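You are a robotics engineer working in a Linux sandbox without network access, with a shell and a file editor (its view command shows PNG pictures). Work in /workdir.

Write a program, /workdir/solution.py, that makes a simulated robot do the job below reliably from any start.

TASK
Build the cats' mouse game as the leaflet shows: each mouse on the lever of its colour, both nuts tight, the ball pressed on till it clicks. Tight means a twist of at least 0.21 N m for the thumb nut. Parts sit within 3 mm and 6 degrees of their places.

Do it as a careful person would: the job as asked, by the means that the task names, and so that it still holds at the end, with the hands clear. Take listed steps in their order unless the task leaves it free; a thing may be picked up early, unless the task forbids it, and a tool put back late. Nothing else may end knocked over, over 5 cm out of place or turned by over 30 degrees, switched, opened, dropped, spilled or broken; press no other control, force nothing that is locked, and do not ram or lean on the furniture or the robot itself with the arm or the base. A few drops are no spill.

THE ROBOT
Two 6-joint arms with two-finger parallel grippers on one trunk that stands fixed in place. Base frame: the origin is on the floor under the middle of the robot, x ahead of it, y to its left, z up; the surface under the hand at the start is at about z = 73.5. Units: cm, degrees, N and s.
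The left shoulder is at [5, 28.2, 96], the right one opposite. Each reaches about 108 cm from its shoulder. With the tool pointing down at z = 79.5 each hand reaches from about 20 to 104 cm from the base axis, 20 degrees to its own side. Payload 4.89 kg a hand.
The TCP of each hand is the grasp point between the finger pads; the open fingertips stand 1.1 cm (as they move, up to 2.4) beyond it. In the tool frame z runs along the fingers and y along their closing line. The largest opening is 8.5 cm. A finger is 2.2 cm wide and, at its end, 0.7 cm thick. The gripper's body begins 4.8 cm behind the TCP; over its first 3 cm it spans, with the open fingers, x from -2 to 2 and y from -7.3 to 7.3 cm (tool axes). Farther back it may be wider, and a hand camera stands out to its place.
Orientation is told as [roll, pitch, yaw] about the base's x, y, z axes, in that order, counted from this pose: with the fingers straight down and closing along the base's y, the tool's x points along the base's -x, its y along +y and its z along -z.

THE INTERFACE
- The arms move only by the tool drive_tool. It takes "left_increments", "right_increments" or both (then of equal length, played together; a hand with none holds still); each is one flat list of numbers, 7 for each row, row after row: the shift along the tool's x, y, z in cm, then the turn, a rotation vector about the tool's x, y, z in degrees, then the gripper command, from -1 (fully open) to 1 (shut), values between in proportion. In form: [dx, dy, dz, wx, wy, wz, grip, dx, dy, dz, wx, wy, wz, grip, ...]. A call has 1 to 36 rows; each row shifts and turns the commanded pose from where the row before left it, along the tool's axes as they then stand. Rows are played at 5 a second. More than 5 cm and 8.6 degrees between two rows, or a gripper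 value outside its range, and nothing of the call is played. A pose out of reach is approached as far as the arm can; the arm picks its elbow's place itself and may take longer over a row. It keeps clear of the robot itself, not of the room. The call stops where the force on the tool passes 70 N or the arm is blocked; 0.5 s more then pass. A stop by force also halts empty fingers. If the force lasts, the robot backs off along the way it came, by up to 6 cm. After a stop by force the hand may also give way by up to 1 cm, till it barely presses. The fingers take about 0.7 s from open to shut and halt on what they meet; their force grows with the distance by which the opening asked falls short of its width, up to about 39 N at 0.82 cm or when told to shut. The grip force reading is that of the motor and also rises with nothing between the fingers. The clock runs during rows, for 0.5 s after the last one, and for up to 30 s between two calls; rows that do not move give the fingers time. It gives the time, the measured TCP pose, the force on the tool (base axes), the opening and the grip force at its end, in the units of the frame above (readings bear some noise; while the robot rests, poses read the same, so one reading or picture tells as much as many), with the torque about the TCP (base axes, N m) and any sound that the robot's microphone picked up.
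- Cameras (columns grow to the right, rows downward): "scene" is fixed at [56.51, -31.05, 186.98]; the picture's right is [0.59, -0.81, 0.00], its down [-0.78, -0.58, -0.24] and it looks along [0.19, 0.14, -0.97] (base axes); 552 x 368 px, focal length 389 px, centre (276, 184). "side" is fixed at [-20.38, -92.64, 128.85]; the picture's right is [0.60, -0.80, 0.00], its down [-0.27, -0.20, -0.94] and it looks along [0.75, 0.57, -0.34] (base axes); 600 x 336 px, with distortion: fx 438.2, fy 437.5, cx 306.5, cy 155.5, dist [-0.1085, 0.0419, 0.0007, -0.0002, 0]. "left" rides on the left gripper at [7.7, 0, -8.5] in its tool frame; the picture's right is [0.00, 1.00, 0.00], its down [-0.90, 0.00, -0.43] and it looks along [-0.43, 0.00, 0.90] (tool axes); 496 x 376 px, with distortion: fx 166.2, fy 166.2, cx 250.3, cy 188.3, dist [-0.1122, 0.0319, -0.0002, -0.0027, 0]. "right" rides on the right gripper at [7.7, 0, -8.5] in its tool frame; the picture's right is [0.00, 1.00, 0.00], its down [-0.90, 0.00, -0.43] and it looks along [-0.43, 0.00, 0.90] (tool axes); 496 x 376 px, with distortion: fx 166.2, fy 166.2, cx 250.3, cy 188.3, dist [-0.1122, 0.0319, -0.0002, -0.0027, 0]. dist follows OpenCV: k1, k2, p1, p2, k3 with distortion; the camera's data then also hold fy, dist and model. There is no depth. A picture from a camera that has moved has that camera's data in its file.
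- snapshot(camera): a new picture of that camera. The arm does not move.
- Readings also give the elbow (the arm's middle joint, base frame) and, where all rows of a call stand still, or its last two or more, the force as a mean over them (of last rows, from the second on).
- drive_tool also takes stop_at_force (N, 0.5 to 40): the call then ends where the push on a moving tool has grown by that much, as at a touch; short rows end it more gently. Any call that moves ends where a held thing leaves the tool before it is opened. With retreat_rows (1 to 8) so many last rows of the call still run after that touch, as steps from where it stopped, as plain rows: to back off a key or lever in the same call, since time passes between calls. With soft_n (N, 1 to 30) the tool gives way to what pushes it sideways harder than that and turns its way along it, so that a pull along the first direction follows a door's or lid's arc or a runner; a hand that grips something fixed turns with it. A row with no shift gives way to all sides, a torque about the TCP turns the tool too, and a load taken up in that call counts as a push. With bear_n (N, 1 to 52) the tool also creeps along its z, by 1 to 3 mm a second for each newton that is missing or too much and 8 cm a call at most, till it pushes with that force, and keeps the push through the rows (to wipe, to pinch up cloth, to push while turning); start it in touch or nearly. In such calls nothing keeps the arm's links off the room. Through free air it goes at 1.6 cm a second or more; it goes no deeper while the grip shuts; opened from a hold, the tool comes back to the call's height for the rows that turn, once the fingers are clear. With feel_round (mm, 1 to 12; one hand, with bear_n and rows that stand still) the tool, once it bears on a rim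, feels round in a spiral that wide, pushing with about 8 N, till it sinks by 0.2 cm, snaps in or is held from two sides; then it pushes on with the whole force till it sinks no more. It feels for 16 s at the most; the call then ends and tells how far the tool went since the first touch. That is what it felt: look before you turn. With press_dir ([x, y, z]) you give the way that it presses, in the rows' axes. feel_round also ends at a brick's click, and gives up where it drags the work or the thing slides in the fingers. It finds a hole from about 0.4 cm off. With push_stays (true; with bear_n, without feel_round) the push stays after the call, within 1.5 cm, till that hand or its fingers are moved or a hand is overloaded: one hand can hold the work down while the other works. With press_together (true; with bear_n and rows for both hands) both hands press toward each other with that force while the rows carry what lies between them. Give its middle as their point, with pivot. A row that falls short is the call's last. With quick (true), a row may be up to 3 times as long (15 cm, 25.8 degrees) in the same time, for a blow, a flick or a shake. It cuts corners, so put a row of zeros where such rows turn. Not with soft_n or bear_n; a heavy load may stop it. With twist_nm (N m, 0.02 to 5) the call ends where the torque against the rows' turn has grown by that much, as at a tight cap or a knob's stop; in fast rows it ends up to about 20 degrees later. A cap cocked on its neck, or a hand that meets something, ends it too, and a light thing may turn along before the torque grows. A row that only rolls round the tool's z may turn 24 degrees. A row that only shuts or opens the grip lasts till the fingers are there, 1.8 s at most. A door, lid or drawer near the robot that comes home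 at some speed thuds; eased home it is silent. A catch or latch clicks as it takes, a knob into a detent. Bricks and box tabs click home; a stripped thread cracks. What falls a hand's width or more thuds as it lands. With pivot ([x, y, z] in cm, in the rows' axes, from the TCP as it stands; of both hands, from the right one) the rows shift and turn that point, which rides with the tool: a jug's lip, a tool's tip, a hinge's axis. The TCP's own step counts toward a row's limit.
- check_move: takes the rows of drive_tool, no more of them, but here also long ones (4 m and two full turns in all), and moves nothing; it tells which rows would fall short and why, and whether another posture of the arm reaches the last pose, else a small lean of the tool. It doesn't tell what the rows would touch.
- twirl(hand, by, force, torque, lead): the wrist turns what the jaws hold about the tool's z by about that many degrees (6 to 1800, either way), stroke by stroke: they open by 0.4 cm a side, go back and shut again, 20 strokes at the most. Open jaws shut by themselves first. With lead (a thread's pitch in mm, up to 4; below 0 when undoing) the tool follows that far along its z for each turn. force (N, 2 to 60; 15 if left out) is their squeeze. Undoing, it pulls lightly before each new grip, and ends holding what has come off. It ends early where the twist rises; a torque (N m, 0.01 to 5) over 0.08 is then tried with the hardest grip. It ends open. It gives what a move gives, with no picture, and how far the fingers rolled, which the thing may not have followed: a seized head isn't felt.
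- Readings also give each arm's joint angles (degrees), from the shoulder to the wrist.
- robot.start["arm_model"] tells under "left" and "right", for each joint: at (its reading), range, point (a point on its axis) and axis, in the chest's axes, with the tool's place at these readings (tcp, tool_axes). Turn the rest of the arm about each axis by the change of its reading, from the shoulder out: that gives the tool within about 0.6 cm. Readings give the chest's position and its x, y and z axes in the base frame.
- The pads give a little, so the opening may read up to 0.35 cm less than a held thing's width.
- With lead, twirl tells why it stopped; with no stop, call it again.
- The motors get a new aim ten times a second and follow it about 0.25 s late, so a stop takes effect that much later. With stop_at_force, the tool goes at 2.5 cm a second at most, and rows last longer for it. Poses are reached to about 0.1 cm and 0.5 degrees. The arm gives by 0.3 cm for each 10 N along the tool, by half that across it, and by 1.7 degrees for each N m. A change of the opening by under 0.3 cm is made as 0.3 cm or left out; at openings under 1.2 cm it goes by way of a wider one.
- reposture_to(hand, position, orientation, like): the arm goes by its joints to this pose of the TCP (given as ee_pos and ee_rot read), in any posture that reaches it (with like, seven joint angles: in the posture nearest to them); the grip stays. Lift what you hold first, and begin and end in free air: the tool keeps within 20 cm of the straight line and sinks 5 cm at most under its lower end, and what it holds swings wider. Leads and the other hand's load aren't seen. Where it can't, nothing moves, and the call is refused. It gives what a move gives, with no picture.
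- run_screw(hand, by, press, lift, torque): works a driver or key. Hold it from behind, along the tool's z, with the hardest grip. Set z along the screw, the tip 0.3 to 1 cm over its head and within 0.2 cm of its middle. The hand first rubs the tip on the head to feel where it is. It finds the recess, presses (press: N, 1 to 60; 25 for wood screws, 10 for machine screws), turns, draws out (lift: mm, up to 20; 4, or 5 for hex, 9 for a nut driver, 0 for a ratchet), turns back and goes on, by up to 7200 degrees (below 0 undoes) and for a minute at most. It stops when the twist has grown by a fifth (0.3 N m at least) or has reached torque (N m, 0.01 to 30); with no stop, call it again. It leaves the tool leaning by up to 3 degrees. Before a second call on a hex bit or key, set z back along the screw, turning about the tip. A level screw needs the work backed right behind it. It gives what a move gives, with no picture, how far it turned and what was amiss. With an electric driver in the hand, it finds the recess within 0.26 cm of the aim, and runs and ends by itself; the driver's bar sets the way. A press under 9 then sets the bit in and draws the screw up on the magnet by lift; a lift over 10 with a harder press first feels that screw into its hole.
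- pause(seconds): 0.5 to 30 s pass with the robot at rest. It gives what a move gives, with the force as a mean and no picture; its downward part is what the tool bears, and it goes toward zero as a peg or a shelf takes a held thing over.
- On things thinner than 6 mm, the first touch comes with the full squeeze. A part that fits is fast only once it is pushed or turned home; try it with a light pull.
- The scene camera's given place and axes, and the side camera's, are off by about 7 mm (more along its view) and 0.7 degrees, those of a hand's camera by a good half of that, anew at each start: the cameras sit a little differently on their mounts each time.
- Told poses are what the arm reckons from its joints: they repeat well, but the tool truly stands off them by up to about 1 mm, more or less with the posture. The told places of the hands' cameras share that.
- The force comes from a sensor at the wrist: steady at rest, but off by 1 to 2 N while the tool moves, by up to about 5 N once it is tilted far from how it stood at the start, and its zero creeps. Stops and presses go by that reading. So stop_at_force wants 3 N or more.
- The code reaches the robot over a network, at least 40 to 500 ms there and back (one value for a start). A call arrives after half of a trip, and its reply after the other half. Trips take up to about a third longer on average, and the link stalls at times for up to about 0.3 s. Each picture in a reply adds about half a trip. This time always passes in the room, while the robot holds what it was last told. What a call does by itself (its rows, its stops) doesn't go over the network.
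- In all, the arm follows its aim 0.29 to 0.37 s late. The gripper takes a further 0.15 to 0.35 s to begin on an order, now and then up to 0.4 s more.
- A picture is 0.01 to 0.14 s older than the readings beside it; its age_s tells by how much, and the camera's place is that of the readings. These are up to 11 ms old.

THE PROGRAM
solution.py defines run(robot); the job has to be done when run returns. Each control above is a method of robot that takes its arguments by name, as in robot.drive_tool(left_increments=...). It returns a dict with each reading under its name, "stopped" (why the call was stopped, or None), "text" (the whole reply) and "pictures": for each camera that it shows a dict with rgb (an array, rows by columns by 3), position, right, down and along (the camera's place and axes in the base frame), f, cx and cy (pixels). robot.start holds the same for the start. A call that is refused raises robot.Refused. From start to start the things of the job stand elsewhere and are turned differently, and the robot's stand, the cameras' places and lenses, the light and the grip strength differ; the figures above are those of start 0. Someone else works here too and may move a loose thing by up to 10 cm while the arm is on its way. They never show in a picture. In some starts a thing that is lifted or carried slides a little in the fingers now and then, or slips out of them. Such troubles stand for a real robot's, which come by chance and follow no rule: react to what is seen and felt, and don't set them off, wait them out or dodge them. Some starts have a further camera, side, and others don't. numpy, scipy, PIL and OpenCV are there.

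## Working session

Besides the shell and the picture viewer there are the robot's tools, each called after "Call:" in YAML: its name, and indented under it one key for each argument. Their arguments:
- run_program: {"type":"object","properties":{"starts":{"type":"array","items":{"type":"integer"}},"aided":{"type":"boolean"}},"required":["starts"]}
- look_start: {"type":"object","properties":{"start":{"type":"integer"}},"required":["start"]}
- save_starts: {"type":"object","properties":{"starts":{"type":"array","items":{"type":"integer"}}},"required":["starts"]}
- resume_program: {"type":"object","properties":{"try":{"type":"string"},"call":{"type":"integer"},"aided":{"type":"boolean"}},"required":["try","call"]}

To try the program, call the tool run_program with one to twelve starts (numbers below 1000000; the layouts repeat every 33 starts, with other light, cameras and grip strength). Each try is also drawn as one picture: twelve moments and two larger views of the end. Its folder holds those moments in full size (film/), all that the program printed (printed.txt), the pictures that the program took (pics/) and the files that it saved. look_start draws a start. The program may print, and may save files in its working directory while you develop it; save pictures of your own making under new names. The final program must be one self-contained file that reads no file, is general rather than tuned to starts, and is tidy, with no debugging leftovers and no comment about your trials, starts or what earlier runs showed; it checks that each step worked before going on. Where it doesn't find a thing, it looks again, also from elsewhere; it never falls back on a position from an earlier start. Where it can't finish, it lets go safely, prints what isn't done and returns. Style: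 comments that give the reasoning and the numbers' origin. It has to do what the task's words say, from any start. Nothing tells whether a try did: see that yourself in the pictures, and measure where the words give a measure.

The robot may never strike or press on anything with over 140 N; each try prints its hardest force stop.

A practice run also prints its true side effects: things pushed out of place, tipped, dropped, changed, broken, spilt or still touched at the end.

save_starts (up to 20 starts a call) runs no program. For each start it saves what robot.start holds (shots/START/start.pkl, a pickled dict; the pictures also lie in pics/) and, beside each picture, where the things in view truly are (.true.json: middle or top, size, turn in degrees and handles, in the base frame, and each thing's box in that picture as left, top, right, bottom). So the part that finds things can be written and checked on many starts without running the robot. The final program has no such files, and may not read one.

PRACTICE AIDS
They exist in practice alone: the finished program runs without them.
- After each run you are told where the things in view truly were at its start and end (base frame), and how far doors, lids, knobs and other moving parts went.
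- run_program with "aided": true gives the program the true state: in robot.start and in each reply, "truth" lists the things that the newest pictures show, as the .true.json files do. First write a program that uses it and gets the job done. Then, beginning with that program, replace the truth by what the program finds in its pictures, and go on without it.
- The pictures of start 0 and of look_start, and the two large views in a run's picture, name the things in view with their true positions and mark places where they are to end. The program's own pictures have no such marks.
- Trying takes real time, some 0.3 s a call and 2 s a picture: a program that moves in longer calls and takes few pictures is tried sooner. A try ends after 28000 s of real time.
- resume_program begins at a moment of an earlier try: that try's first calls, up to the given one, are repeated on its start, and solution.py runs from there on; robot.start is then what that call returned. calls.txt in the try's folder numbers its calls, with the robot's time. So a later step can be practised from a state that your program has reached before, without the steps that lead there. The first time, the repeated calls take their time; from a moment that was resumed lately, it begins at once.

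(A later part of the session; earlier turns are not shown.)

```bash
cd /workdir; cat src/60_plan.py src/65_steps.py src/99_debug.py
```

```text
# ----------------------------------------------------------------------------------------------
# Planning: which hand takes a part how, so that it can also put it where it is to go.
# ----------------------------------------------------------------------------------------------

RISE = 5.0  # this far over its hold on a loose part the hand is clear of it


def surface(corners, step):
    """Points about a step apart all over a convex solid."""
    points = [corners]
    for a, b, c in corners[ConvexHull(corners).simplices]:
        n = int(max(np.linalg.norm(v) for v in (a - b, b - c, c - a)) / step * 1.5) + 1
        points.append([(i * a + j * b + (n - i - j) * c) / n
                       for i in range(n + 1) for j in range(n + 1 - i)])
    points = np.vstack(points)
    kept = np.unique(np.round(points / step), axis=0, return_index=True)[1]
    return np.r_[corners, points[kept]]


@lru_cache(maxsize=None)
def hand_points(opening):
    """Points on the fingers, and on the rest of the hand."""
    solids = gripper(opening).corners + HAND_BACK.corners
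    return (np.vstack([surface(c, 0.35) for c in solids[:2]]),
            np.vstack([surface(c, 1.0) for c in solids[2:]]))


class Ground:
    """The height of everything, seen from above. A hand that is clear of it can go straight up."""

    CELL, LOW, HIGH = 0.2, np.array((36, -96)), np.array((128, 92))

    def __init__(self, scene, *but, extra=()):
        self.grid = np.moveaxis(np.mgrid[self.LOW[0]:self.HIGH[0]:self.CELL,
                                         self.LOW[1]:self.HIGH[1]:self.CELL, 0:1], 0, -1)[:, :, 0]
        # The leaflet, the tallest thing at the back, is 27 high.
        self.top = np.where(scene.at_back(self.grid), TABLE + 28, scene.floor(self.grid))
        self.scene, self.top, self.widened = scene, self.top.astype(np.float32), {}
        for body in (*scene.bodies(*but), *extra):
            if not body.held:
                self.add(body)

    def cells(self, points):
        cells = np.round((points[..., :2] - self.LOW) / self.CELL).astype(int)
        return tuple(np.moveaxis(np.clip(cells, 0, np.array(self.top.shape) - 1), -1, 0))

    def add(self, body):
        for (planes, _, _), corners in zip(body.shape.solids, body.shape.corners):
            i, j = self.cells(apply(body.T, corners))
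            window = np.s_[i.min():i.max() + 1, j.min():j.max() + 1]
            normals = planes[:, :3] @ body.T[:3, :3].T
            room = 0.05 - planes[:, 3] - (self.grid[window] - body.T[:3, 3]) @ normals.T
            limit = room / (normals[:, 2] + 1e-9)
            rising = normals[:, 2] + 1e-9 > 0
            top, bottom = limit[..., rising].min(-1), limit[..., ~rising].max(-1)
            self.top[window] = np.maximum(self.top[window], np.where(top > bottom, top - 0.05, 0))

    def highest(self, points, within):
        if within not in self.widened:
            size = 2 * round(abs(within) / self.CELL) + 1
            form = cv2.getStructuringElement(cv2.MORPH_ELLIPSE if size < 12 else cv2.MORPH_RECT,
                                             (size, size))
            self.widened[within] = (cv2.dilate if within > 0 else cv2.erode)(self.top, form)
        return self.widened[within][self.cells(points)]

    def gap(self, points, within):
        """How far the points can sink before they meet what lies within that distance of them."""
        return np.min(points[:, 2] - self.highest(points, within))

    def lack(self, points):
        """How much higher the points have to be to travel. A loose part may be anywhere by now,
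        and none is over 5.6 high."""
        return max(1 - self.gap(points, 2.4), BOARD + 6.6 - points[:, 2].min())

    def room(self, arm, tool, opening, wary=0.0):
        """How far the hand can sink, keeping 0.1 cm under the fingers and 0.6 under the rest."""
        fingers, rest = hand_points(round(opening, 1))
        rest, links = apply(tool, rest), np.array(arm.posture(tool)[2])
        if self.scene.past_side(np.r_[rest, links + 5 * Y]) > 0:  # the links are 5 in radius
            return -99
        return min(self.gap(apply(tool, fingers), 0.2 + wary) - 0.1,
                   self.gap(rest, 0.8 + wary) - 0.6, self.gap(links, 5) - 5.5)


@lru_cache(maxsize=None)
def grips_of(kind):
    """Tool poses in the part's frame, with the widths there and a cost for a hold that is
    shallow, far from the middle or from underneath."""
    tools, widths, costs = [], [], []
    for point, closing, width in kind.grips:
        for side, tilt, depth in product((closing, -closing), range(-180, 180, 5), kind.depths):
            along = turn(side, tilt) @ (X if closing[2] else -Z)
            R = np.array([np.cross(side, along), side, along]).T
            tools.append(pose(point - (finger_reach(width) - depth) * along, R))
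            widths.append(width)
            costs.append(0.8 * (max(kind.depths) - depth) / np.ptp(kind.depths) + (along[2] > 0.51)
                         + 0.4 * np.linalg.norm(np.subtract(point, kind.grips[0][0])))
    return np.array(tools), np.array(widths), np.array(costs)


def depth_in_hand(points, tool, opening):
    return max(depth_in(points, Body(shape, tool)).max() for shape in (gripper(opening), HAND_BACK))


@lru_cache(maxsize=None)
def fits(kind, g):
    """Whether in grip g nothing but the pads touches the part."""
    tools, widths, _ = grips_of(kind)
    return depth_in_hand(kind.shape.cloud, tools[g], widths[g] + 0.2) < 0.1


class Holds:
    """The ways in which the hands can hold a part at one of some poses, and rise from there.

    Fingers close level, or nearly so, with room to spare. If need be, `daring` also allows holds
    that close on a slope or come very near other things.
    """

    def __init__(self, arms, kind, poses, ground, rise=RISE, steepest=56, daring=False):
        self.arms, self.kind, self.ground, self.checked = arms, kind, ground, {}
        self.grips, self.widths, _ = grips_of(kind)
        # How much wider than the part the hand opens, its added margin, and what that costs.
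        self.openings = [(1.6, 0.4, 0), (1.2, 0, 0.4), (0.6, 0, 1)] + [(0.4, -0.15, 2)] * daring
        self.poses = np.reshape(np.array(poses)[:, None] @ kind.same, (-1, 4, 4))
        self.tools = self.poses[:, None] @ self.grips
        tilt = np.degrees(np.arccos(np.clip(-self.tools[..., 2, 2], -1, 1)))
        yaw = np.degrees(np.arctan2(-self.tools[..., 0, 1], self.tools[..., 1, 1]))
        usable = ((tilt <= steepest) & (abs(yaw) < 170)
                  & (abs(self.tools[..., 2, 1]) < (0.75 if daring else 0.26)))
        tools = self.tools[usable]
        raised = tools + pose(rise * Z) - np.eye(4)
        self.costs = np.full((len(arms), *usable.shape), np.inf)
        for costs, arm in zip(self.costs, arms):
            stretch, roll, _ = arm.posture(tools)
            stretch = np.maximum(stretch, arm.posture(raised)[0])
            cost = (tilt[usable] / 40 + (roll / 150) ** 2 + 25 * np.maximum(stretch - 0.965, 0)
                    + 6 * abs(tools[:, 2, 1]))
            for T in arm.shunned:
                cost += 1.5 * np.exp(-np.sum(((tools - T)[:, :3] / (0.5, 0.5, 0.5, 3)) ** 2, (1, 2)))
            costs[usable] = np.where((stretch < STRETCH) & (abs(roll) < 160), cost, np.inf)
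        self.bounds = self.costs.min(1)

    def hands(self):
        """The arms that have any hold here."""
        return [arm for a, arm in enumerate(self.arms)
                if any(self.best(a, g)[0] < np.inf for g in np.argsort(self.bounds[a]))]

    def best(self, a, g):
        """For arm a and grip g: the cost, the part's pose and the opening to come or go with."""
        if (a, g) not in self.checked:
            best, arm, width = (np.inf, None, None), self.arms[a], self.widths[g]
            for k in np.argsort(self.costs[a, :, g]):
                cost, tool = self.costs[a, k, g], self.tools[k, g]
                if cost >= best[0] or not fits(self.kind, g):
                    break
                if self.ground.room(arm, tool, width, self.openings[-1][1]) < 0:
                    continue
                for spare, wary, penalty in self.openings:
                    if (cost + penalty < best[0]
                            and self.ground.room(arm, tool, width + spare, wary) >= 0):
                        best = cost + penalty, self.poses[k], width + spare
            self.checked[a, g] = best
        return self.checked[a, g]

    def choices(self, a):
        """Those of arm a's holds that differ clearly: grip, cost, the part's pose, opening."""
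        shallow, found = grips_of(self.kind)[2], {}
        for g in np.argsort(self.bounds[a] + shallow):
            rough = tuple(np.round(self.grips[g][:3] / (0.3, 0.3, 0.3, 3)).ravel())
            cost, *rest = (np.inf,) if rough in found else self.best(a, g)
            if cost < np.inf:
                found[rough] = g, cost + shallow[g], *rest
        return list(found.values())


# wide and release are the openings at start and goal; `then` is a move of the other hand, which
# takes the part over at the goal.
Move = namedtuple("Move", "cost arm grip width start wide goal release then", defaults=[None])


def plan_move(take, put):
    """The cheapest move from one Holds to another, or None."""
    shallow = grips_of(take.kind)[2]
    bounds, best = take.bounds + put.bounds + shallow, None
    for a, g in zip(*np.unravel_index(np.argsort(bounds, axis=None), bounds.shape)):
        if bounds[a, g] >= (best.cost if best else np.inf):
            break
        end = put.best(a, g)
        if end[0] < np.inf:
            start = take.best(a, g)
            cost = start[0] + end[0] + shallow[g]
            if cost < (best.cost if best else np.inf):
                best = Move(cost, take.arms[a], take.grips[g], take.widths[g], *start[1:], *end[1:])
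    return best


def free_spots(scene, ground, part, rest):
    """For each spot where the part can rest so: its poses there, and how crowded they are."""
    spots = scene.board.T[:3, 3] + np.mgrid[-20:18:2.0, -64:65:2.0, 0:1].reshape(3, -1).T
    spots[:, 2] = scene.floor(spots)
    poses = np.array([pose(rot=turn(Z, yaw)) @ rest for yaw in part.kind.yaws(rest, 15)])
    crowding = []
    for T in poses:
        points = apply(T, part.shape.cloud[::3]) + spots[:, None]
        free = ((ground.highest(points, 1.6).max(1) < spots[:, 2] + 0.1)
                & (ground.highest(points, -1.0).min(1) > spots[:, 2] - 0.1)
                & (ground.highest(points, -3.0).min(1) > TABLE - 0.1))
        crowded = sum(ground.highest(points, r).max(1) > BOARD + 0.3 for r in (3, 4.5, 6))
        crowding.append(np.where(free, crowded, np.inf))
    return [(pose(spot) @ poses[row == row.min()], row.min())
            for spot, row in zip(spots, np.transpose(crowding)) if row.min() < np.inf]


def best_spots(spots, arm):
    """The poses at the spots, those first that are roomy and well within the arm's reach."""
    def drawback(spot):
        place = spot[0][0, :3, 3]
        return spot[1] + abs(place[1]) / 30 + 25 * max(arm.posture(pose(place, DOWN))[0], 0.9)

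    return [poses for poses, _ in sorted(spots, key=drawback)]


def plan_rest(scene, ground, part, take, onward=None):
    """The best move that stands the part upright on a free spot, if at all possible on one from
    which it can go on to the Holds `onward`. Failing that, it is laid where it can be stood up."""
    upright, *others = (rest for rest, _ in part.rests)
    move = plan_spot(scene, ground, part, upright, take, onward)
    if not move and part.kind.long:
        move = plan_handover(scene, ground, part, take)
    spots = [] if move or part.kind.long else free_spots(scene, ground, part, upright)
    onward = Holds(take.arms, part.kind, np.vstack(
        [best_spots(spots, arm)[0] for arm in take.arms]), ground) if spots else None
    for rest in others:
        move = move or plan_spot(scene, ground, part, rest, take, onward)
    return move


def plan_spot(scene, ground, part, rest, take, onward):
    spots, crews = free_spots(scene, ground, part, rest), [h.hands() for h in (take, onward) if h]
    if not spots or not all(crews):
        return None
    places = np.array([poses[0][:3, 3] for poses, _ in spots])
    aim = np.mean([h.poses[0, :3, 3] for h in (take, onward) if h], axis=0)
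    drawback = np.linalg.norm(places - aim, axis=1) / 30 + [0.8 * crowded for _, crowded in spots]
    # The spots are tried in the order of a rough guess, with the hand straight down on them.
    tools = np.array([pose(place + 3 * Z, DOWN) for place in places])
    guess = drawback + sum(25 * np.maximum(np.min([arm.posture(tools)[0] for arm in crew], 0), 0.96)
                           for crew in crews)
    at, best = partial(Holds, take.arms, part.kind, ground=ground), None
    for count in range(20):
        k = np.argmin(guess)
        guess += 1.5 * (np.linalg.norm(places - places[k], axis=1) < 7)
        here = at(spots[k][0])
        move = plan_move(take, here)
        then = move and onward and plan_move(at([move.goal]), onward)
        if move and onward and not then:  # the part's turn there is then chosen for the way on
            then = plan_move(here, onward)
            suited = then and plan_move(take, at([then.start]))
            move, then = (suited, then) if suited else (move, None)
        if move:
            cost = move.cost + drawback[k] + (2 * then.cost if then else 50 * bool(onward))
            if not best or cost < best.cost:
                best = move._replace(cost=cost)
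        if count > 3 and best and best.cost < 50:
            break
    return best


def plan_handover(scene, ground, part, take):
    """A move that turns a long part over, or up, by passing it from one hand to the other."""
    kind, grips, pairs = part.kind, take.grips, []
    spots = free_spots(scene, ground, part, kind.rests[0][0])
    for a, (giver, taker) in enumerate((take.arms, take.arms[::-1])):
        puts = next(filter(None, (Holds([taker], kind, poses, ground).choices(0)
                                  for poses in best_spots(spots, taker)[:12])), [])
        for (g, cost, *start), (h, more, *end), S in product(take.choices(a), puts, kind.same):
            A, B = grips[g], S @ grips[h]
            spread = angle(A[:3, 2], B[:3, 2])
            if 80 < spread < 130 and np.linalg.norm(apply(A, 2 * Z) - apply(B, 2 * Z)) > 4.5:
                first = Move(cost + more + abs(spread - 90) / 20, giver, A, take.widths[g], *start,
                             None, take.widths[g] + 1.6)
                pairs.append((first, Move(0, taker, grips[h], take.widths[h], S,
                                          take.widths[h] + 2.4, *end)))
    moves = []
    for first, second in sorted(pairs, key=lambda pair: pair[0].cost)[:400]:
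        points = apply(second.start @ second.grip, np.vstack(hand_points(round(second.wide, 1))))
        if len(moves) < 400 and depth_in_hand(points, first.grip, first.release) < -1:
            moves += meetings(scene, ground, kind, first, second)
    return min(moves, key=lambda move: move.cost, default=None)


def meetings(scene, ground, kind, first, second):
    """The two moves joined, at each pose in the air where the hands can meet in a V."""
    A, B = first.grip, second.start @ second.grip
    up, left = -unit(A[:3, 2] + B[:3, 2]), first.arm.side * unit(B[:3, 2] - A[:3, 2])
    for y, pitch, yaw in product(range(-24, 25, 8), (0, -25), (0, -25, 25)):
        R = turn(Z, yaw) @ turn(Y, pitch) @ np.array([np.cross(left, up), left, up])
        T = pose((scene.board.T[0, 3] - 11, y, 0) - R @ (A + B)[:3, 3] / 2, R)
        hands = (first.arm, T @ A, first.release), (second.arm, T @ B, second.wide)
        lift = max(ground.lack(apply(T, kind.shape.cloud)),
                   *(4 - ground.room(*hand, wary=1.6) for hand in hands))
        tools = [(arm, shifted(tool, lift * Z - back * tool[:3, 2]))
                 for arm, tool, _ in hands for back in (0, 2 * RISE)]
        if all(arm.reaches(tool) and abs(angles_of(tool)[1]) < 70 for arm, tool in tools):
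            cost = ((lift - BOARD) / 10 + scene.over_base(T[:3, 3], 2) + (abs(yaw) - pitch) / 200
                    + sum((arm.posture(tool)[1] / 200) ** 2 for arm, tool in tools))
            T = shifted(T, lift * Z)
            yield first._replace(cost=first.cost + cost, goal=T,
                                 then=second._replace(start=T @ second.start))


def plan_nudge(scene, arms, part):
    """How the shut fingertips, pressed on a part, can slide it to where it has more room:
    the arm, the tool's pose at the touch and the shift; or None."""
    ground, full, points = Ground(scene, part), Ground(scene), apply(part.T, part.shape.cloud)

    def hemmed(shift, within):
        return np.clip(ground.highest(points + shift, within) - points[:, 2], 0, 2).mean()

    shifts = []
    for way in ring(16):
        for length in np.arange(1, 13) / 2:
            shift = length * way
            if (hemmed(shift, 0.05) > hemmed(0 * X, 0.05) + 0.02
                    or ground.highest(points + shift, -3.0).min() < TABLE - 0.1):
                break
            if length in (1.5, 3, 4.5, 6):
                free = Holds(arms, part.kind, [shifted(part.T, shift)], ground).hands()
                shifts.append((sum(hemmed(shift, r) for r in (1.6, 3, 4.5)) + length / 20
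                               + 3 * (not free), shift))
    tools = []
    for lean, yaw in product((0 * X, *20 * ring(8), *40 * ring(8)), (0, 45, -45, 90, -90, 135, -135)):
        tool = turned(tool_pose(part.centre + finger_reach(0) * Z, (0, 0, yaw)), lean, part.centre)
        tools.append(shifted(tool, -full.gap(apply(tool, hand_points(0)[0]), 0.05) * Z))
    for (_, shift), tool, arm in product(sorted(shifts, key=lambda entry: entry[0]), tools, arms):
        path = [shifted(tool, share * shift - 0.3 * Z) for share in (0, 1, 0.33, 0.67)]
        if all(arm.reaches(shifted(T, RISE * Z)) and ground.room(arm, T, 0) >= 0 for T in path):
            return arm, tool, shift
    return None
# ----------------------------------------------------------------------------------------------
# The leaflet's steps 2 to 10.
# ----------------------------------------------------------------------------------------------

# at: the part's origin on the base; entry: how far above that it first meets its peg or slot.
Step = namedtuple("Step", "sort colour at entry")

STEPS = [
    *(Step("lever", colour, (AXLE_X + 1.3, y, 2.82), 1.9) for colour, y in LANES.items()),
    Step("keeper", "brown", (AXLE_X, MIDDLE, 5.3), 1.5),
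    *(Step("mouse", colour, (STUD_X, y, 4.02), 1.5) for colour, y in LANES.items()),
    *(Step("block", "white", (STUD_X, y, 4.18), 7.8) for y in ENDS),
    Step("wall", "white", (WALL_X, MIDDLE, 4.18), 0.8),
    Step("lid", "cheese", (STUD_X, MIDDLE, 7.58), 2.25),
    *(Step("nut", "brass", (STUD_X, y, 9.18), 1.0) for y in ENDS),
    *(Step("drum", colour, (*POST, 3.4 + 4 * k), 17.4 - 4 * k)
      for k, colour in enumerate(("beige", "teal", "beige", "teal"))),
    Step("ball", "pink", (*POST, 20.5), 1.2),
]


import pickle, time, os, traceback
np.set_printoptions(precision=2, suppress=True, linewidth=250)
CALLS = [0]
LOG = []
def log(*a):
    with open("log.txt", "a") as f: print(f"[{CALLS[0]}]", *a, file=f)
def state_of(b):
    S = b.scene
    return dict(parts=[(p.T, p.held, p.on_base, p.flat, p.merit) for p in (S.base, *S.parts)], board=S.board.T, built=[S.parts.index(p) for p in S.built],
                arms=[(a.aim, a.asked, a.camera.error, a.camera.woods) for a in b.arms], width=b.width, calls=CALLS[0], places=[np.median(a.camera.places, 0) if a.camera.places else None for a in b.arms],
                move=b.move and tuple(b.move._replace(arm=b.arms.index(b.move.arm), then=None)))
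def restore(b, st):
    S = b.scene
    for p, v in zip((S.base, *S.parts), st["parts"]):
        p.T, p.held, p.on_base, p.flat, p.merit = v
        if p.held: b.held = p
    S.built[:] = [S.parts[k] for k in st["built"]] if "built" in st else sorted((p for p in S.parts if p.on_base is not None), key=lambda p: np.argmin([np.linalg.norm(p.on_base[:3, 3] - s.at) for s in STEPS]))
    S.board.T, b.width, CALLS[0] = st["board"], st["width"], st["calls"]
    if st.get("move"): m = Move(*st["move"]); b.move = m._replace(arm=b.arms[m.arm])
    for a, v in zip(b.arms, st["arms"]):
        a.aim, a.asked, a.camera.error, a.camera.woods = v
        a.camera.places = [st["places"][b.arms.index(a)]] * 20 if "places" in st else []
        a.camera.woods = [w for w in a.camera.woods if not np.isnan(w).any()]
MARKS = {}
def mark(name, b, **more):
    st = state_of(b); st.update({k: tuple(v) if isinstance(v, tuple) else v for k, v in more.items()}); st["name"] = name
    MARKS[CALLS[0]] = st
    if name != "hover": log("=====", name, more.get("step", ("", ""))[:2], f"t={max(a.reply['time'] for a in b.arms):.0f}")
    pickle.dump((MARKS, LOG), open("marks.pkl", "wb"))
class Spy:
    def __init__(self, robot):
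        self.robot, self.start, self.b, self.Refused = robot, robot.start, None, robot.Refused
    def __getattr__(self, name):
        def call(**k):
            r = getattr(self.robot, name)(**k)
            CALLS[0] += 1
            e = {x: y for x, y in r.items() if x not in ("pictures", "text", "truth")}
            if name == "snapshot":
                e["picture"] = {x: y for x, y in r["pictures"][k["camera"]].items() if x != "rgb"}
                e["state"] = state_of(self.b) if self.b else None
                e["opening"] = [a.opening for a in self.b.arms if a.name == k["camera"]][0]
                e["tool"] = [a.tool for a in self.b.arms if a.name == k["camera"]][0]
                e["truth"] = r.get("truth")
                os.makedirs("views", exist_ok=True)
                cv2.imwrite(f"views/{CALLS[0]}.png", np.asarray(r["pictures"][k["camera"]]["rgb"])[:, :, ::-1])
                if e["state"]: e["state"]["arms"] = [(*v[:3], np.median(v[3], 0) if v[3] else None) for v in e["state"]["arms"]]
            elif r["stopped"] or name != "drive_tool": e["text"] = r["text"]
            for x in r:
                if 'leant' in x or 'blocked' in str(r.get('stopped')) and x == 'stopped': log('!!!!', x, r['stopped'])
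            LOG.append((CALLS[0], name, {x: y for x, y in k.items()}, e))
            return r
        return call
_init = Hands.__init__
def _spied(self, robot):
    spy = Spy(robot); _init(self, spy); spy.b = self
Hands.__init__ = _spied
_run = run
def guarded(f):
    def run(robot):
        try: f(robot)
        except SystemExit: pass
        except Exception: print(traceback.format_exc()[-700:])
        pickle.dump((MARKS, LOG), open("marks.pkl", "wb"))
    return run
run = guarded(_run)
def resumed(robot, run, call):
    """Builder in the state of the last mark or snapshot up to this call."""
    M, L = pickle.load(open(f"/workdir/runs/{run}/marks.pkl", "rb"))
    start = pickle.load(open("/workdir/shots/0/start.pkl", "rb"))
    class R:
        def __getattr__(self, name): return getattr(robot, name)
    r = R(); r.start = start
    b = Builder(r)
    if call in M: st = M[call]
    else:
        st = [l for l in L if l[0] <= call and l[1] == "snapshot"][-1][3]["state"]
        st["arms"] = [(*v[:3], [v[3]] * 9) for v in st["arms"]]
    restore(b, st); CALLS[0] = call
    MARKS.update({k: v for k, v in M.items() if k <= call}); LOG.extend(l for l in L if l[0] <= call)
    for a in b.arms:
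        a.reply = [l for l in L if l[0] <= call and l[1] != "snapshot"][-1][3]
        if call not in M: a.aim = a.tool
    return b, st
def extra(r):
    return [l for l in r["text"].split("\n") if not l.startswith(("time", "left", "right", "chest", "hardest", "stops so"))]
```

```bash
cd /workdir; cat src/70_hands.py
```

```text
# ----------------------------------------------------------------------------------------------
# Handling: looking, taking and setting down.
# ----------------------------------------------------------------------------------------------

TOUCH = 4  # N; the force reading is off by 1 to 2 N while the tool moves
# How far a part may be off where it was taken, and how far it may slide and swing between the pads.
GRIPPED, SLID = (0.06, 0.02, 0.06, 0.3, 0.6, 0.3), (0.5, 0.03, 0.5, 0.5, 8, 0.5)


class Setback(Exception):
    """Something did not go as planned, and the step is to be tried again."""


class Hands:
    def __init__(self, robot):
        self.robot, self.scene = robot, Scene()
        self.arms = [Arm(robot, "left"), Arm(robot, "right")]
        # The part in the working hand, the move that it was taken for, and its width in the grip.
        self.held, self.move, self.width = None, None, 0
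        self.last, self.attempt, self.undone = None, 0, 0  # the part lifted last, and two counts
        self.chance = np.random.default_rng(0)

    def load(self, arm):
        return self.held if self.held and arm is self.move.arm else None

    def nearest(self, point):
        return min(self.arms, key=lambda arm: arm.posture(pose(point, DOWN))[0])

    def park(self, arm):
        """Beside the robot and short of the table, the hand is out of the other one's way."""
        home = tool_pose((48, 46 * arm.side, 106))
        if apart(arm.aim, home)[0] > 2:
            self.fly(arm, home)

    def travel(self, arm, goal):
        self.park(next(other for other in self.arms if other is not arm))
        self.fly(arm, goal)

    def route(self, arm, goal):
        """The way across to over the goal. It keeps a held part low and, where it can, off the
        game and away from the table's edge: what slips out shall not fall far or be hard to get."""
        scene, ground, start, load = self.scene, Ground(self.scene), arm.aim, self.load(arm)
        points = np.vstack(hand_points(round(max(arm.asked, arm.opening), 1)))[::3]
        if load:
            points = np.r_[points, apply(load.T, load.shape.cloud[::2])]

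        def lack(T):
            links = np.array(arm.posture(T)[2])
            return max(ground.lack(apply(T, points)), 6 - ground.gap(links, 5), 0)

        def inboard(T):
            past = scene.past_side(np.r_[apply(T, points), np.array(arm.posture(T)[2]) + 5 * Y])
            return arm.within_reach(shifted(T, -max(past - 1.5, 0) * Y))

        def way(bend, share):
            """Bent aside by so much at that share of its length; never steeper than 3 in 2."""
            path = [start, *line(start, goal, 3.0)]
            out = np.interp(np.linspace(0, 1, len(path)), (0, share, 1), (0, bend, 0))
            aside = unit(np.cross((goal - start)[:3, 3], Z))
            path = [shifted(T, k * aside + (min(start[2, 3], goal[2, 3]) - T[2, 3]) * Z)
                    for T, k in zip(path, out)]
            gone = np.r_[0, np.cumsum([sum(apart(a, b) / np.array((1, 3)))
                                       for a, b in zip(path, path[1:])])]
            slope = 1.5 * np.maximum(abs(gone - gone[:, None]) - 4, 0)
            for _ in range(3):  # raised, a pose may be out of reach, and drawn in it may be too low
                path = [inboard(T) for T in path]
                tops = np.array([T[2, 3] + lack(T) for T in path])
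                tops[[0, -1]] = np.maximum(tops[[0, -1]], (start[2, 3], goal[2, 3]))
                path = [shifted(T, (z - T[2, 3]) * Z) for T, z in zip(path, (tops - slope).max(1))]
            spots = np.array([T[:3, 3] for T in path])
            edge = apply(inv(scene.board.T), spots)[:, 0] - TABLE_FRONT
            risk = (spots[:, 2] - BOARD + 8 * np.array([scene.over_base(p, 1) for p in spots])
                    + 2 * np.maximum(9 - edge, 0))
            return risk[1:] @ np.diff(gone), [arm.within_reach(T) for T in path]

        far = load and np.linalg.norm((goal - start)[:2, 3]) > 10
        bends = product((-12, -8, -4, 4, 8, 12), (0.35, 0.65)) if far else ()
        return min((way(*bend) for bend in ((0, 0.5), *bends)), key=lambda entry: entry[0])[1]

    def fly(self, arm, goal):
        """Goes up, across and down."""
        if self.scene.base.T is None:  # the first looks are all taken from above the post's height
            arm.go(goal, goal)
            return
        across = self.route(arm, goal)
        # The arm lags and would cut the corners, so it waits there.
        up, down = ([arm.within_reach(T) for T in line(a, b, 3.0)] if apart(a, b)[0] > 0.5 else []
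                    for a, b in ((arm.aim, across[0]), (across[-1], goal)))
        stopped = arm.go(*up, *up[-1:], *across, *across[-1:] * bool(down), *down, step=4.9)
        self.check_hold(arm)
        if stopped or apart(arm.tool, arm.within_reach(goal))[0] > 3:
            raise Setback(f"the {arm.name} arm did not get where it should")

    def check_hold(self, arm):
        part, gone = self.load(arm), "left the tool" in (arm.reply["stopped"] or "")
        if part and (gone or arm.opening < 0.4):
            part.T, part.held, self.held = arm.tool @ part.T, False, None
            part.T[2, 3] = BOARD + 1
            raise Setback(f"the {part.name} is not in the fingers")
        if part and abs(arm.opening - self.width) > 0.5:
            self.width = arm.opening
            raise Setback(f"the {part.name} has turned in the fingers")

    def look_at(self, arm, point, earlier=(), distance=17, but=None):
        """Takes a picture of the point, from a side that the earlier views leave open."""
        ground, options = Ground(self.scene), []
        covers = [b for b in self.scene.bodies(but, near=point, radius=12) if not b.held]
        around = point + 1.2 * ring(8) + 0.5 * Z
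        sight = turn(X, -8) @ Z  # just ahead of the fingers
        for lean, yaw, more in product((0, 15, 30, 45), range(-120, 121, 30), (0, 5, 11)):
            R = turn(Y, -lean) @ turn(Z, yaw) @ DOWN
            tool = pose(point - R @ apply(MOUNT, (distance + more) * sight), R)
            eye, (stretch, roll, _) = (tool @ MOUNT)[:3, 3], arm.posture(tool)
            parallax = min([50, *(angle(eye - point, v.eye[:3, 3] - point) for v in earlier)])
            cost = more / 8 + lean / 50 - parallax / 15 + apart(tool, arm.aim)[1] / 200
            cost += 3 * sum(hidden(around, eye, b.shape, b.T, 0).mean() for b in covers)
            cost += 500 * max(stretch - STRETCH, 0) + 50 * (abs(roll) > 160)
            cost += self.chance.uniform(0, min(self.attempt, 2))  # after a setback, from elsewhere
            options.append((cost, tool))
        tools = [arm.within_reach(tool) for _, tool in sorted(options, key=lambda entry: entry[0])]
        high = arm.within_reach(shifted(tools[0], 20 * Z))
        arm.asked = OPEN
        self.travel(arm, next((T for T in tools if ground.room(arm, T, OPEN, 1.6) > 2
                               and T[2, 3] > BOARD + 7.5), high))
        return arm.look()

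    def survey(self):
        """Pictures of all that the arms can reach: a near row leaning forward, then a far one."""
        views = []
        for arm in self.arms:
            arm.asked = OPEN
            # The forearm runs 13 outboard of the hand, and on the left a tall cabinet stands near.
            outer, inner = (39, 2) if arm.side > 0 else (-62, -14)
            for x, y, z, pitch in [*((68, y, 97, -12) for y in np.linspace(outer, inner, 3)),
                                   *((80, y, 99, 0) for y in np.linspace(inner, outer, 4))]:
                self.travel(arm, tool_pose((x, y, z), (0, pitch, 0)))
                views.append(arm.look())
        return views

    def first_look(self):
        """Finds the base, learns from it how the cameras sit, and finds the parts."""
        views = self.survey()
        if not self.scene.find_base(views):
            self.scene.base.T = None
            raise Setback("the base was not found")
        x, y, _ = self.scene.base.T[:3, 3]
        for arm in self.arms[::-1]:
            for angles in (0, 0, 65), (0, -35, 0), (0, 0, -65):
                place = (min(x - 9, 79), arm.side * max(arm.side * (y + 2), -2), 99)
                self.travel(arm, tool_pose(place, angles))
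                views.append(arm.look())
        self.scene.calibrate(views)
        self.scene.find_parts(views)

    def inspect(self, part):
        """Two close looks from different sides tell just how a loose part lies."""
        for _ in range(3):
            if part.T is None:
                self.scene.find_again(self.survey())
            if part.T is None:
                continue
            point, arm, views = part.centre, self.nearest(part.centre), []
            for _ in range(2):
                views.append(self.look_at(arm, point, views, but=part))
            if self.scene.over_base(point):
                self.scene.find_base_near(views)
            if self.scene.find_near(part, views) and np.linalg.norm(part.centre - point) < 3:
                if part.sort == "mouse" and part.lean < 5:
                    part.T = facing(part, views)
                return views
        raise Setback(f"the {part.name} was not found")

    def take(self, part, move, views):
        """Takes the part as planned, after a last look from just above it."""
        arm, grip = move.arm, inv(part.T) @ move.start @ move.grip
        self.move, part.missed = move, part.missed + 1
        views = ([v for v in views if v.camera is arm.camera]
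                 or [self.look_at(arm, part.centre, but=part)])
        closing = (part.T @ grip)[:3, 1]
        back = RISE * unit(Z - closing * closing[2])
        arm.asked = move.wide
        self.travel(arm, shifted(part.T @ grip, back))
        arm.grip(move.wide)
        views.append(arm.look())
        slack = (0.3, 0.3, 0.02, 0.2, 0.2, 3) if part.flat else (0.3, 0.3, 0.3, 4, 4, 4)
        body, _ = self.scene.judge(part, part.T, views, slack, (2, 1.2, 0.8))
        # Only its edges count here: in the hand's shadow the colour is lost.
        merit = self.scene.judge(part, body.T, views[-1:], ARM_SLACK, (1.2,))[0].support
        if part.sort == "mouse" and part.lean < 5:
            body.T = facing(body, views)
        log("take", part.name, arm.name, "angles", angles_of(body.T @ grip), "shift", body.T[:3, 3] - part.T[:3, 3], f"{apart(body.T, part.T)[1]:.1f}deg merit {merit:.2f}")  # DBG
        if merit < 0.5 or apart(body.T, part.T)[0] > 0.6 or apart(body.T, part.T)[1] > 15:
            raise Setback(f"the {part.name} is not where it was")
        tool = body.T @ grip
        self.close_on(part, move, tool, back)
        # What lies on the game may be caught in it, and the game must not come up with it.
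        if part is not self.scene.base and self.scene.over_base(tool[:3, 3]):
            gap = Ground(self.scene).gap(apply(body.T, part.shape.cloud), 0.2)
            if arm.go(shifted(arm.aim, (1.5 - min(gap, 0)) * Z), step=0.3, stop_at_force=6):
                self.check_hold(arm)
                arm.go(tool)
                self.release(arm, move.wide)
                raise Setback(f"the {part.name} is caught")
        self.last, part.missed = part, 0

    def close_on(self, part, move, tool, back):
        """Brings the open hand to the tool pose, against the direction `back`, and grips."""
        arm = move.arm
        arm.go(shifted(tool, back * 0.9))
        stopped = arm.go(tool, step=0.5, stop_at_force=TOUCH)
        if stopped and apart(arm.tool, tool)[0] > 0.25:
            arm.go(shifted(tool, back))
            raise Setback(f"the fingers met something beside the {part.name}")
        # A hard grip would squeeze the ball's bore oval, and then it would not go on its pin.
        width = move.width - 0.3 * part.kind.soft
        arm.grip(width if part.kind.soft else 0)
        log("   width", arm.opening, move.width, "off", (inv(arm.tool) @ tool)[:3, 3], rotvec((inv(arm.tool) @ tool)[:3, :3]), "F", arm.read("ft_force"), stopped)  # DBG
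        if abs(width - arm.opening) > 0.4:
            arm.grip(move.wide)
            arm.go(shifted(tool, back))
            raise Setback(f"the {part.name} was not gripped as planned")
        # The pads centre the part; along them it is off by as much as the arm fell short.
        part.T = pose((inv(arm.tool) @ tool)[:3, 3] * (1, 0, 1)) @ inv(move.grip)
        self.held, self.move, self.width, part.held = part, move, arm.opening, True

    def in_hand(self, view):
        """Where the held part is in the fingers: as it was taken, unless it has slid."""
        part, others = self.held, self.scene.bodies(self.held, near=view.tool[:3, 3], radius=10)
        # The squeezed ball looks farther off than it is. Hanging straight, it can only slide along z.
        scale = (0.02, 1, 1, 1, 1, 1) if part.kind.soft else 1
        taken, slid = (Body(part.shape, part.T, np.multiply(slack, scale), True, part)
                       for slack in (GRIPPED, SLID))
        fit([taken], [view], others, (2, 1))
        fit([slid], [view], others, (8, 5, 3, 2, 1))
        if max(taken.support, slid.support) < 0.35:
            raise Setback(f"the {part.name} is not seen in the fingers")
        if slid.support > taken.support + 0.08:
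            log("   SLID", (slid.T - part.T)[:3, 3], rotvec(slid.T[:3, :3] @ part.T[:3, :3].T), round(taken.support, 2), round(slid.support, 2))  # DBG
            part.T = slid.T
        return Body(part.shape, part.T, taken.slack, True, part)

    def hand_over(self):
        """The other hand takes the held part over in the air."""
        part, first, second = self.held, self.move, self.move.then
        giver, taker = first.arm, second.arm
        self.travel(giver, first.goal @ first.grip)
        self.in_hand(giver.look())
        tool = giver.tool @ part.T @ inv(first.goal) @ second.start @ second.grip
        back, taker.asked = -RISE * tool[:3, 2], second.wide
        log("   hand over", giver.name, giver.tool[:3, 3], angles_of(giver.tool), tool[:3, 3], angles_of(tool))  # DBG
        self.fly(taker, shifted(tool, 2 * back))
        taker.grip(second.wide)
        self.close_on(part, second._replace(start=second.goal), tool, back)
        self.move = self.move._replace(wide=second.release)
        giver.grip(first.release)
        giver.go(shifted(giver.aim, -2 * RISE * giver.aim[:3, 2]), step=1.5)

    def release(self, arm, opening, rise=RISE):
        part, self.held = self.held, None
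        part.T, part.held = arm.tool @ part.T, False
        arm.grip(opening)
        arm.go(arm.within_reach(shifted(arm.aim, rise * Z)), step=1.5)

    def set_down(self, place):
        """Lowers the held part till it touches; returns how far over the place that was."""
        arm, tool = self.move.arm, place @ inv(self.held.T)
        self.travel(arm, shifted(tool, RISE * Z))
        arm.go(shifted(tool, -0.6 * Z), step=0.5, stop_at_force=TOUCH)
        self.check_hold(arm)
        log("   set down", arm.tool[:3, 3] - tool[:3, 3], bool(arm.reply["stopped"]))  # DBG
        return arm.tool[2, 3] - tool[2, 3]

    def put_back(self):
        self.set_down(self.move.start)
        self.release(self.move.arm, self.move.wide)

    def shift(self, part, move, views):
        """Moves a part to a free spot."""
        self.take(part, move, views)
        if move.then:
            self.hand_over()
        if self.set_down(self.move.goal) < 1:
            self.release(self.move.arm, self.move.release)
        else:  # something has been put there meanwhile
            self.put_back()
            self.scene.find_again(self.survey())

    def nudge(self, part):
        """Slides a part that cannot be gripped a little way, with the shut fingertips on its top."""
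        plan = plan_nudge(self.scene, self.arms, part)
        log("nudge", part.name, plan and (plan[0].name, plan[1][:3, 3], angles_of(plan[1]), plan[2]))  # DBG
        if plan:
            arm, tool, shift = plan
            arm.asked = 0
            self.travel(arm, shifted(tool, RISE * Z))
            arm.grip(0)
            arm.go(shifted(tool, -0.5 * Z), step=0.3, stop_at_force=TOUCH)
            log("   touch", arm.tool[:3, 3] - tool[:3, 3], arm.read("ft_force"))  # DBG
            arm.go(shifted(arm.tool, -0.15 * Z))  # the arm gives 0.3 for 10 N: this adds 5 N
            log("   press", arm.tool[:3, 3] - tool[:3, 3], arm.read("ft_force"))  # DBG
            arm.go(shifted(arm.aim, shift), step=0.3, stop_at_force=12)
            log("   slid", arm.tool[:3, 3] - tool[:3, 3], arm.read("ft_force"), arm.reply["stopped"])  # DBG
            arm.go(shifted(arm.aim, RISE * Z), step=1.5)
            part.T, part.missed = shifted(part.T, shift / 2), 0
        return bool(plan)

    def holds_on(self, part, keep_clear=()):
        """Looks at a loose part; returns the views and the holds on it. If there are none, room is
        made: a loose neighbour is moved, or the part is nudged, or the last step is taken back."""
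        scene, nudges = self.scene, 0

        def holds(*without, daring=False):
            return Holds(self.arms, part.kind, [part.T], Ground(scene, part, *without), daring=daring)

        for _ in range(12):
            views = self.inspect(part)
            log("holds", part.name, part.centre, apply(inv(scene.base.T), part.centre), f"merit {part.merit:.2f} lean {part.lean:.0f} flat {part.flat}")  # DBG
            if part.missed > 2 and self.nudge(part):  # it may lie otherwise than it seems to
                continue
            take = holds()
            if take.hands():
                return views, take
            near = scene.bodies(part, scene.base, *scene.built, *keep_clear, near=part.centre,
                                radius=10) if len(keep_clear) < 3 else []
            in_way = [other for other in near if holds(other).hands()]
            take = holds(daring=True)
            if take.hands() and not in_way:
                return views, take
            undoable = list(takewhile(lambda other: other.sort != "nut", scene.built[::-1]))
            if in_way or holds(*near, daring=True).hands():
                cloud = apply(part.T, part.shape.cloud)
                self.put_aside(max(in_way or near, key=lambda other: depth_in(cloud, other).max()),
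                               (*keep_clear, part))
            elif nudges < 4 and self.nudge(part):
                nudges += 1
            elif (part.astray and self.undone < len(STEPS)
                  and holds(*near, *undoable, daring=True).hands()):
                self.undone, other = self.undone + 1, scene.built.pop()
                self.put_aside(other, (*keep_clear, part))
            else:
                break
        raise Setback(f"the fingers have no room at the {part.name}")

    def put_aside(self, part, keep_clear=()):
        views, take = self.holds_on(part, keep_clear)
        move = plan_rest(self.scene, Ground(self.scene, part, extra=keep_clear), part, take)
        if not move:
            raise Setback(f"there is no free spot for the {part.name}")
        self.shift(part, move, views)
```

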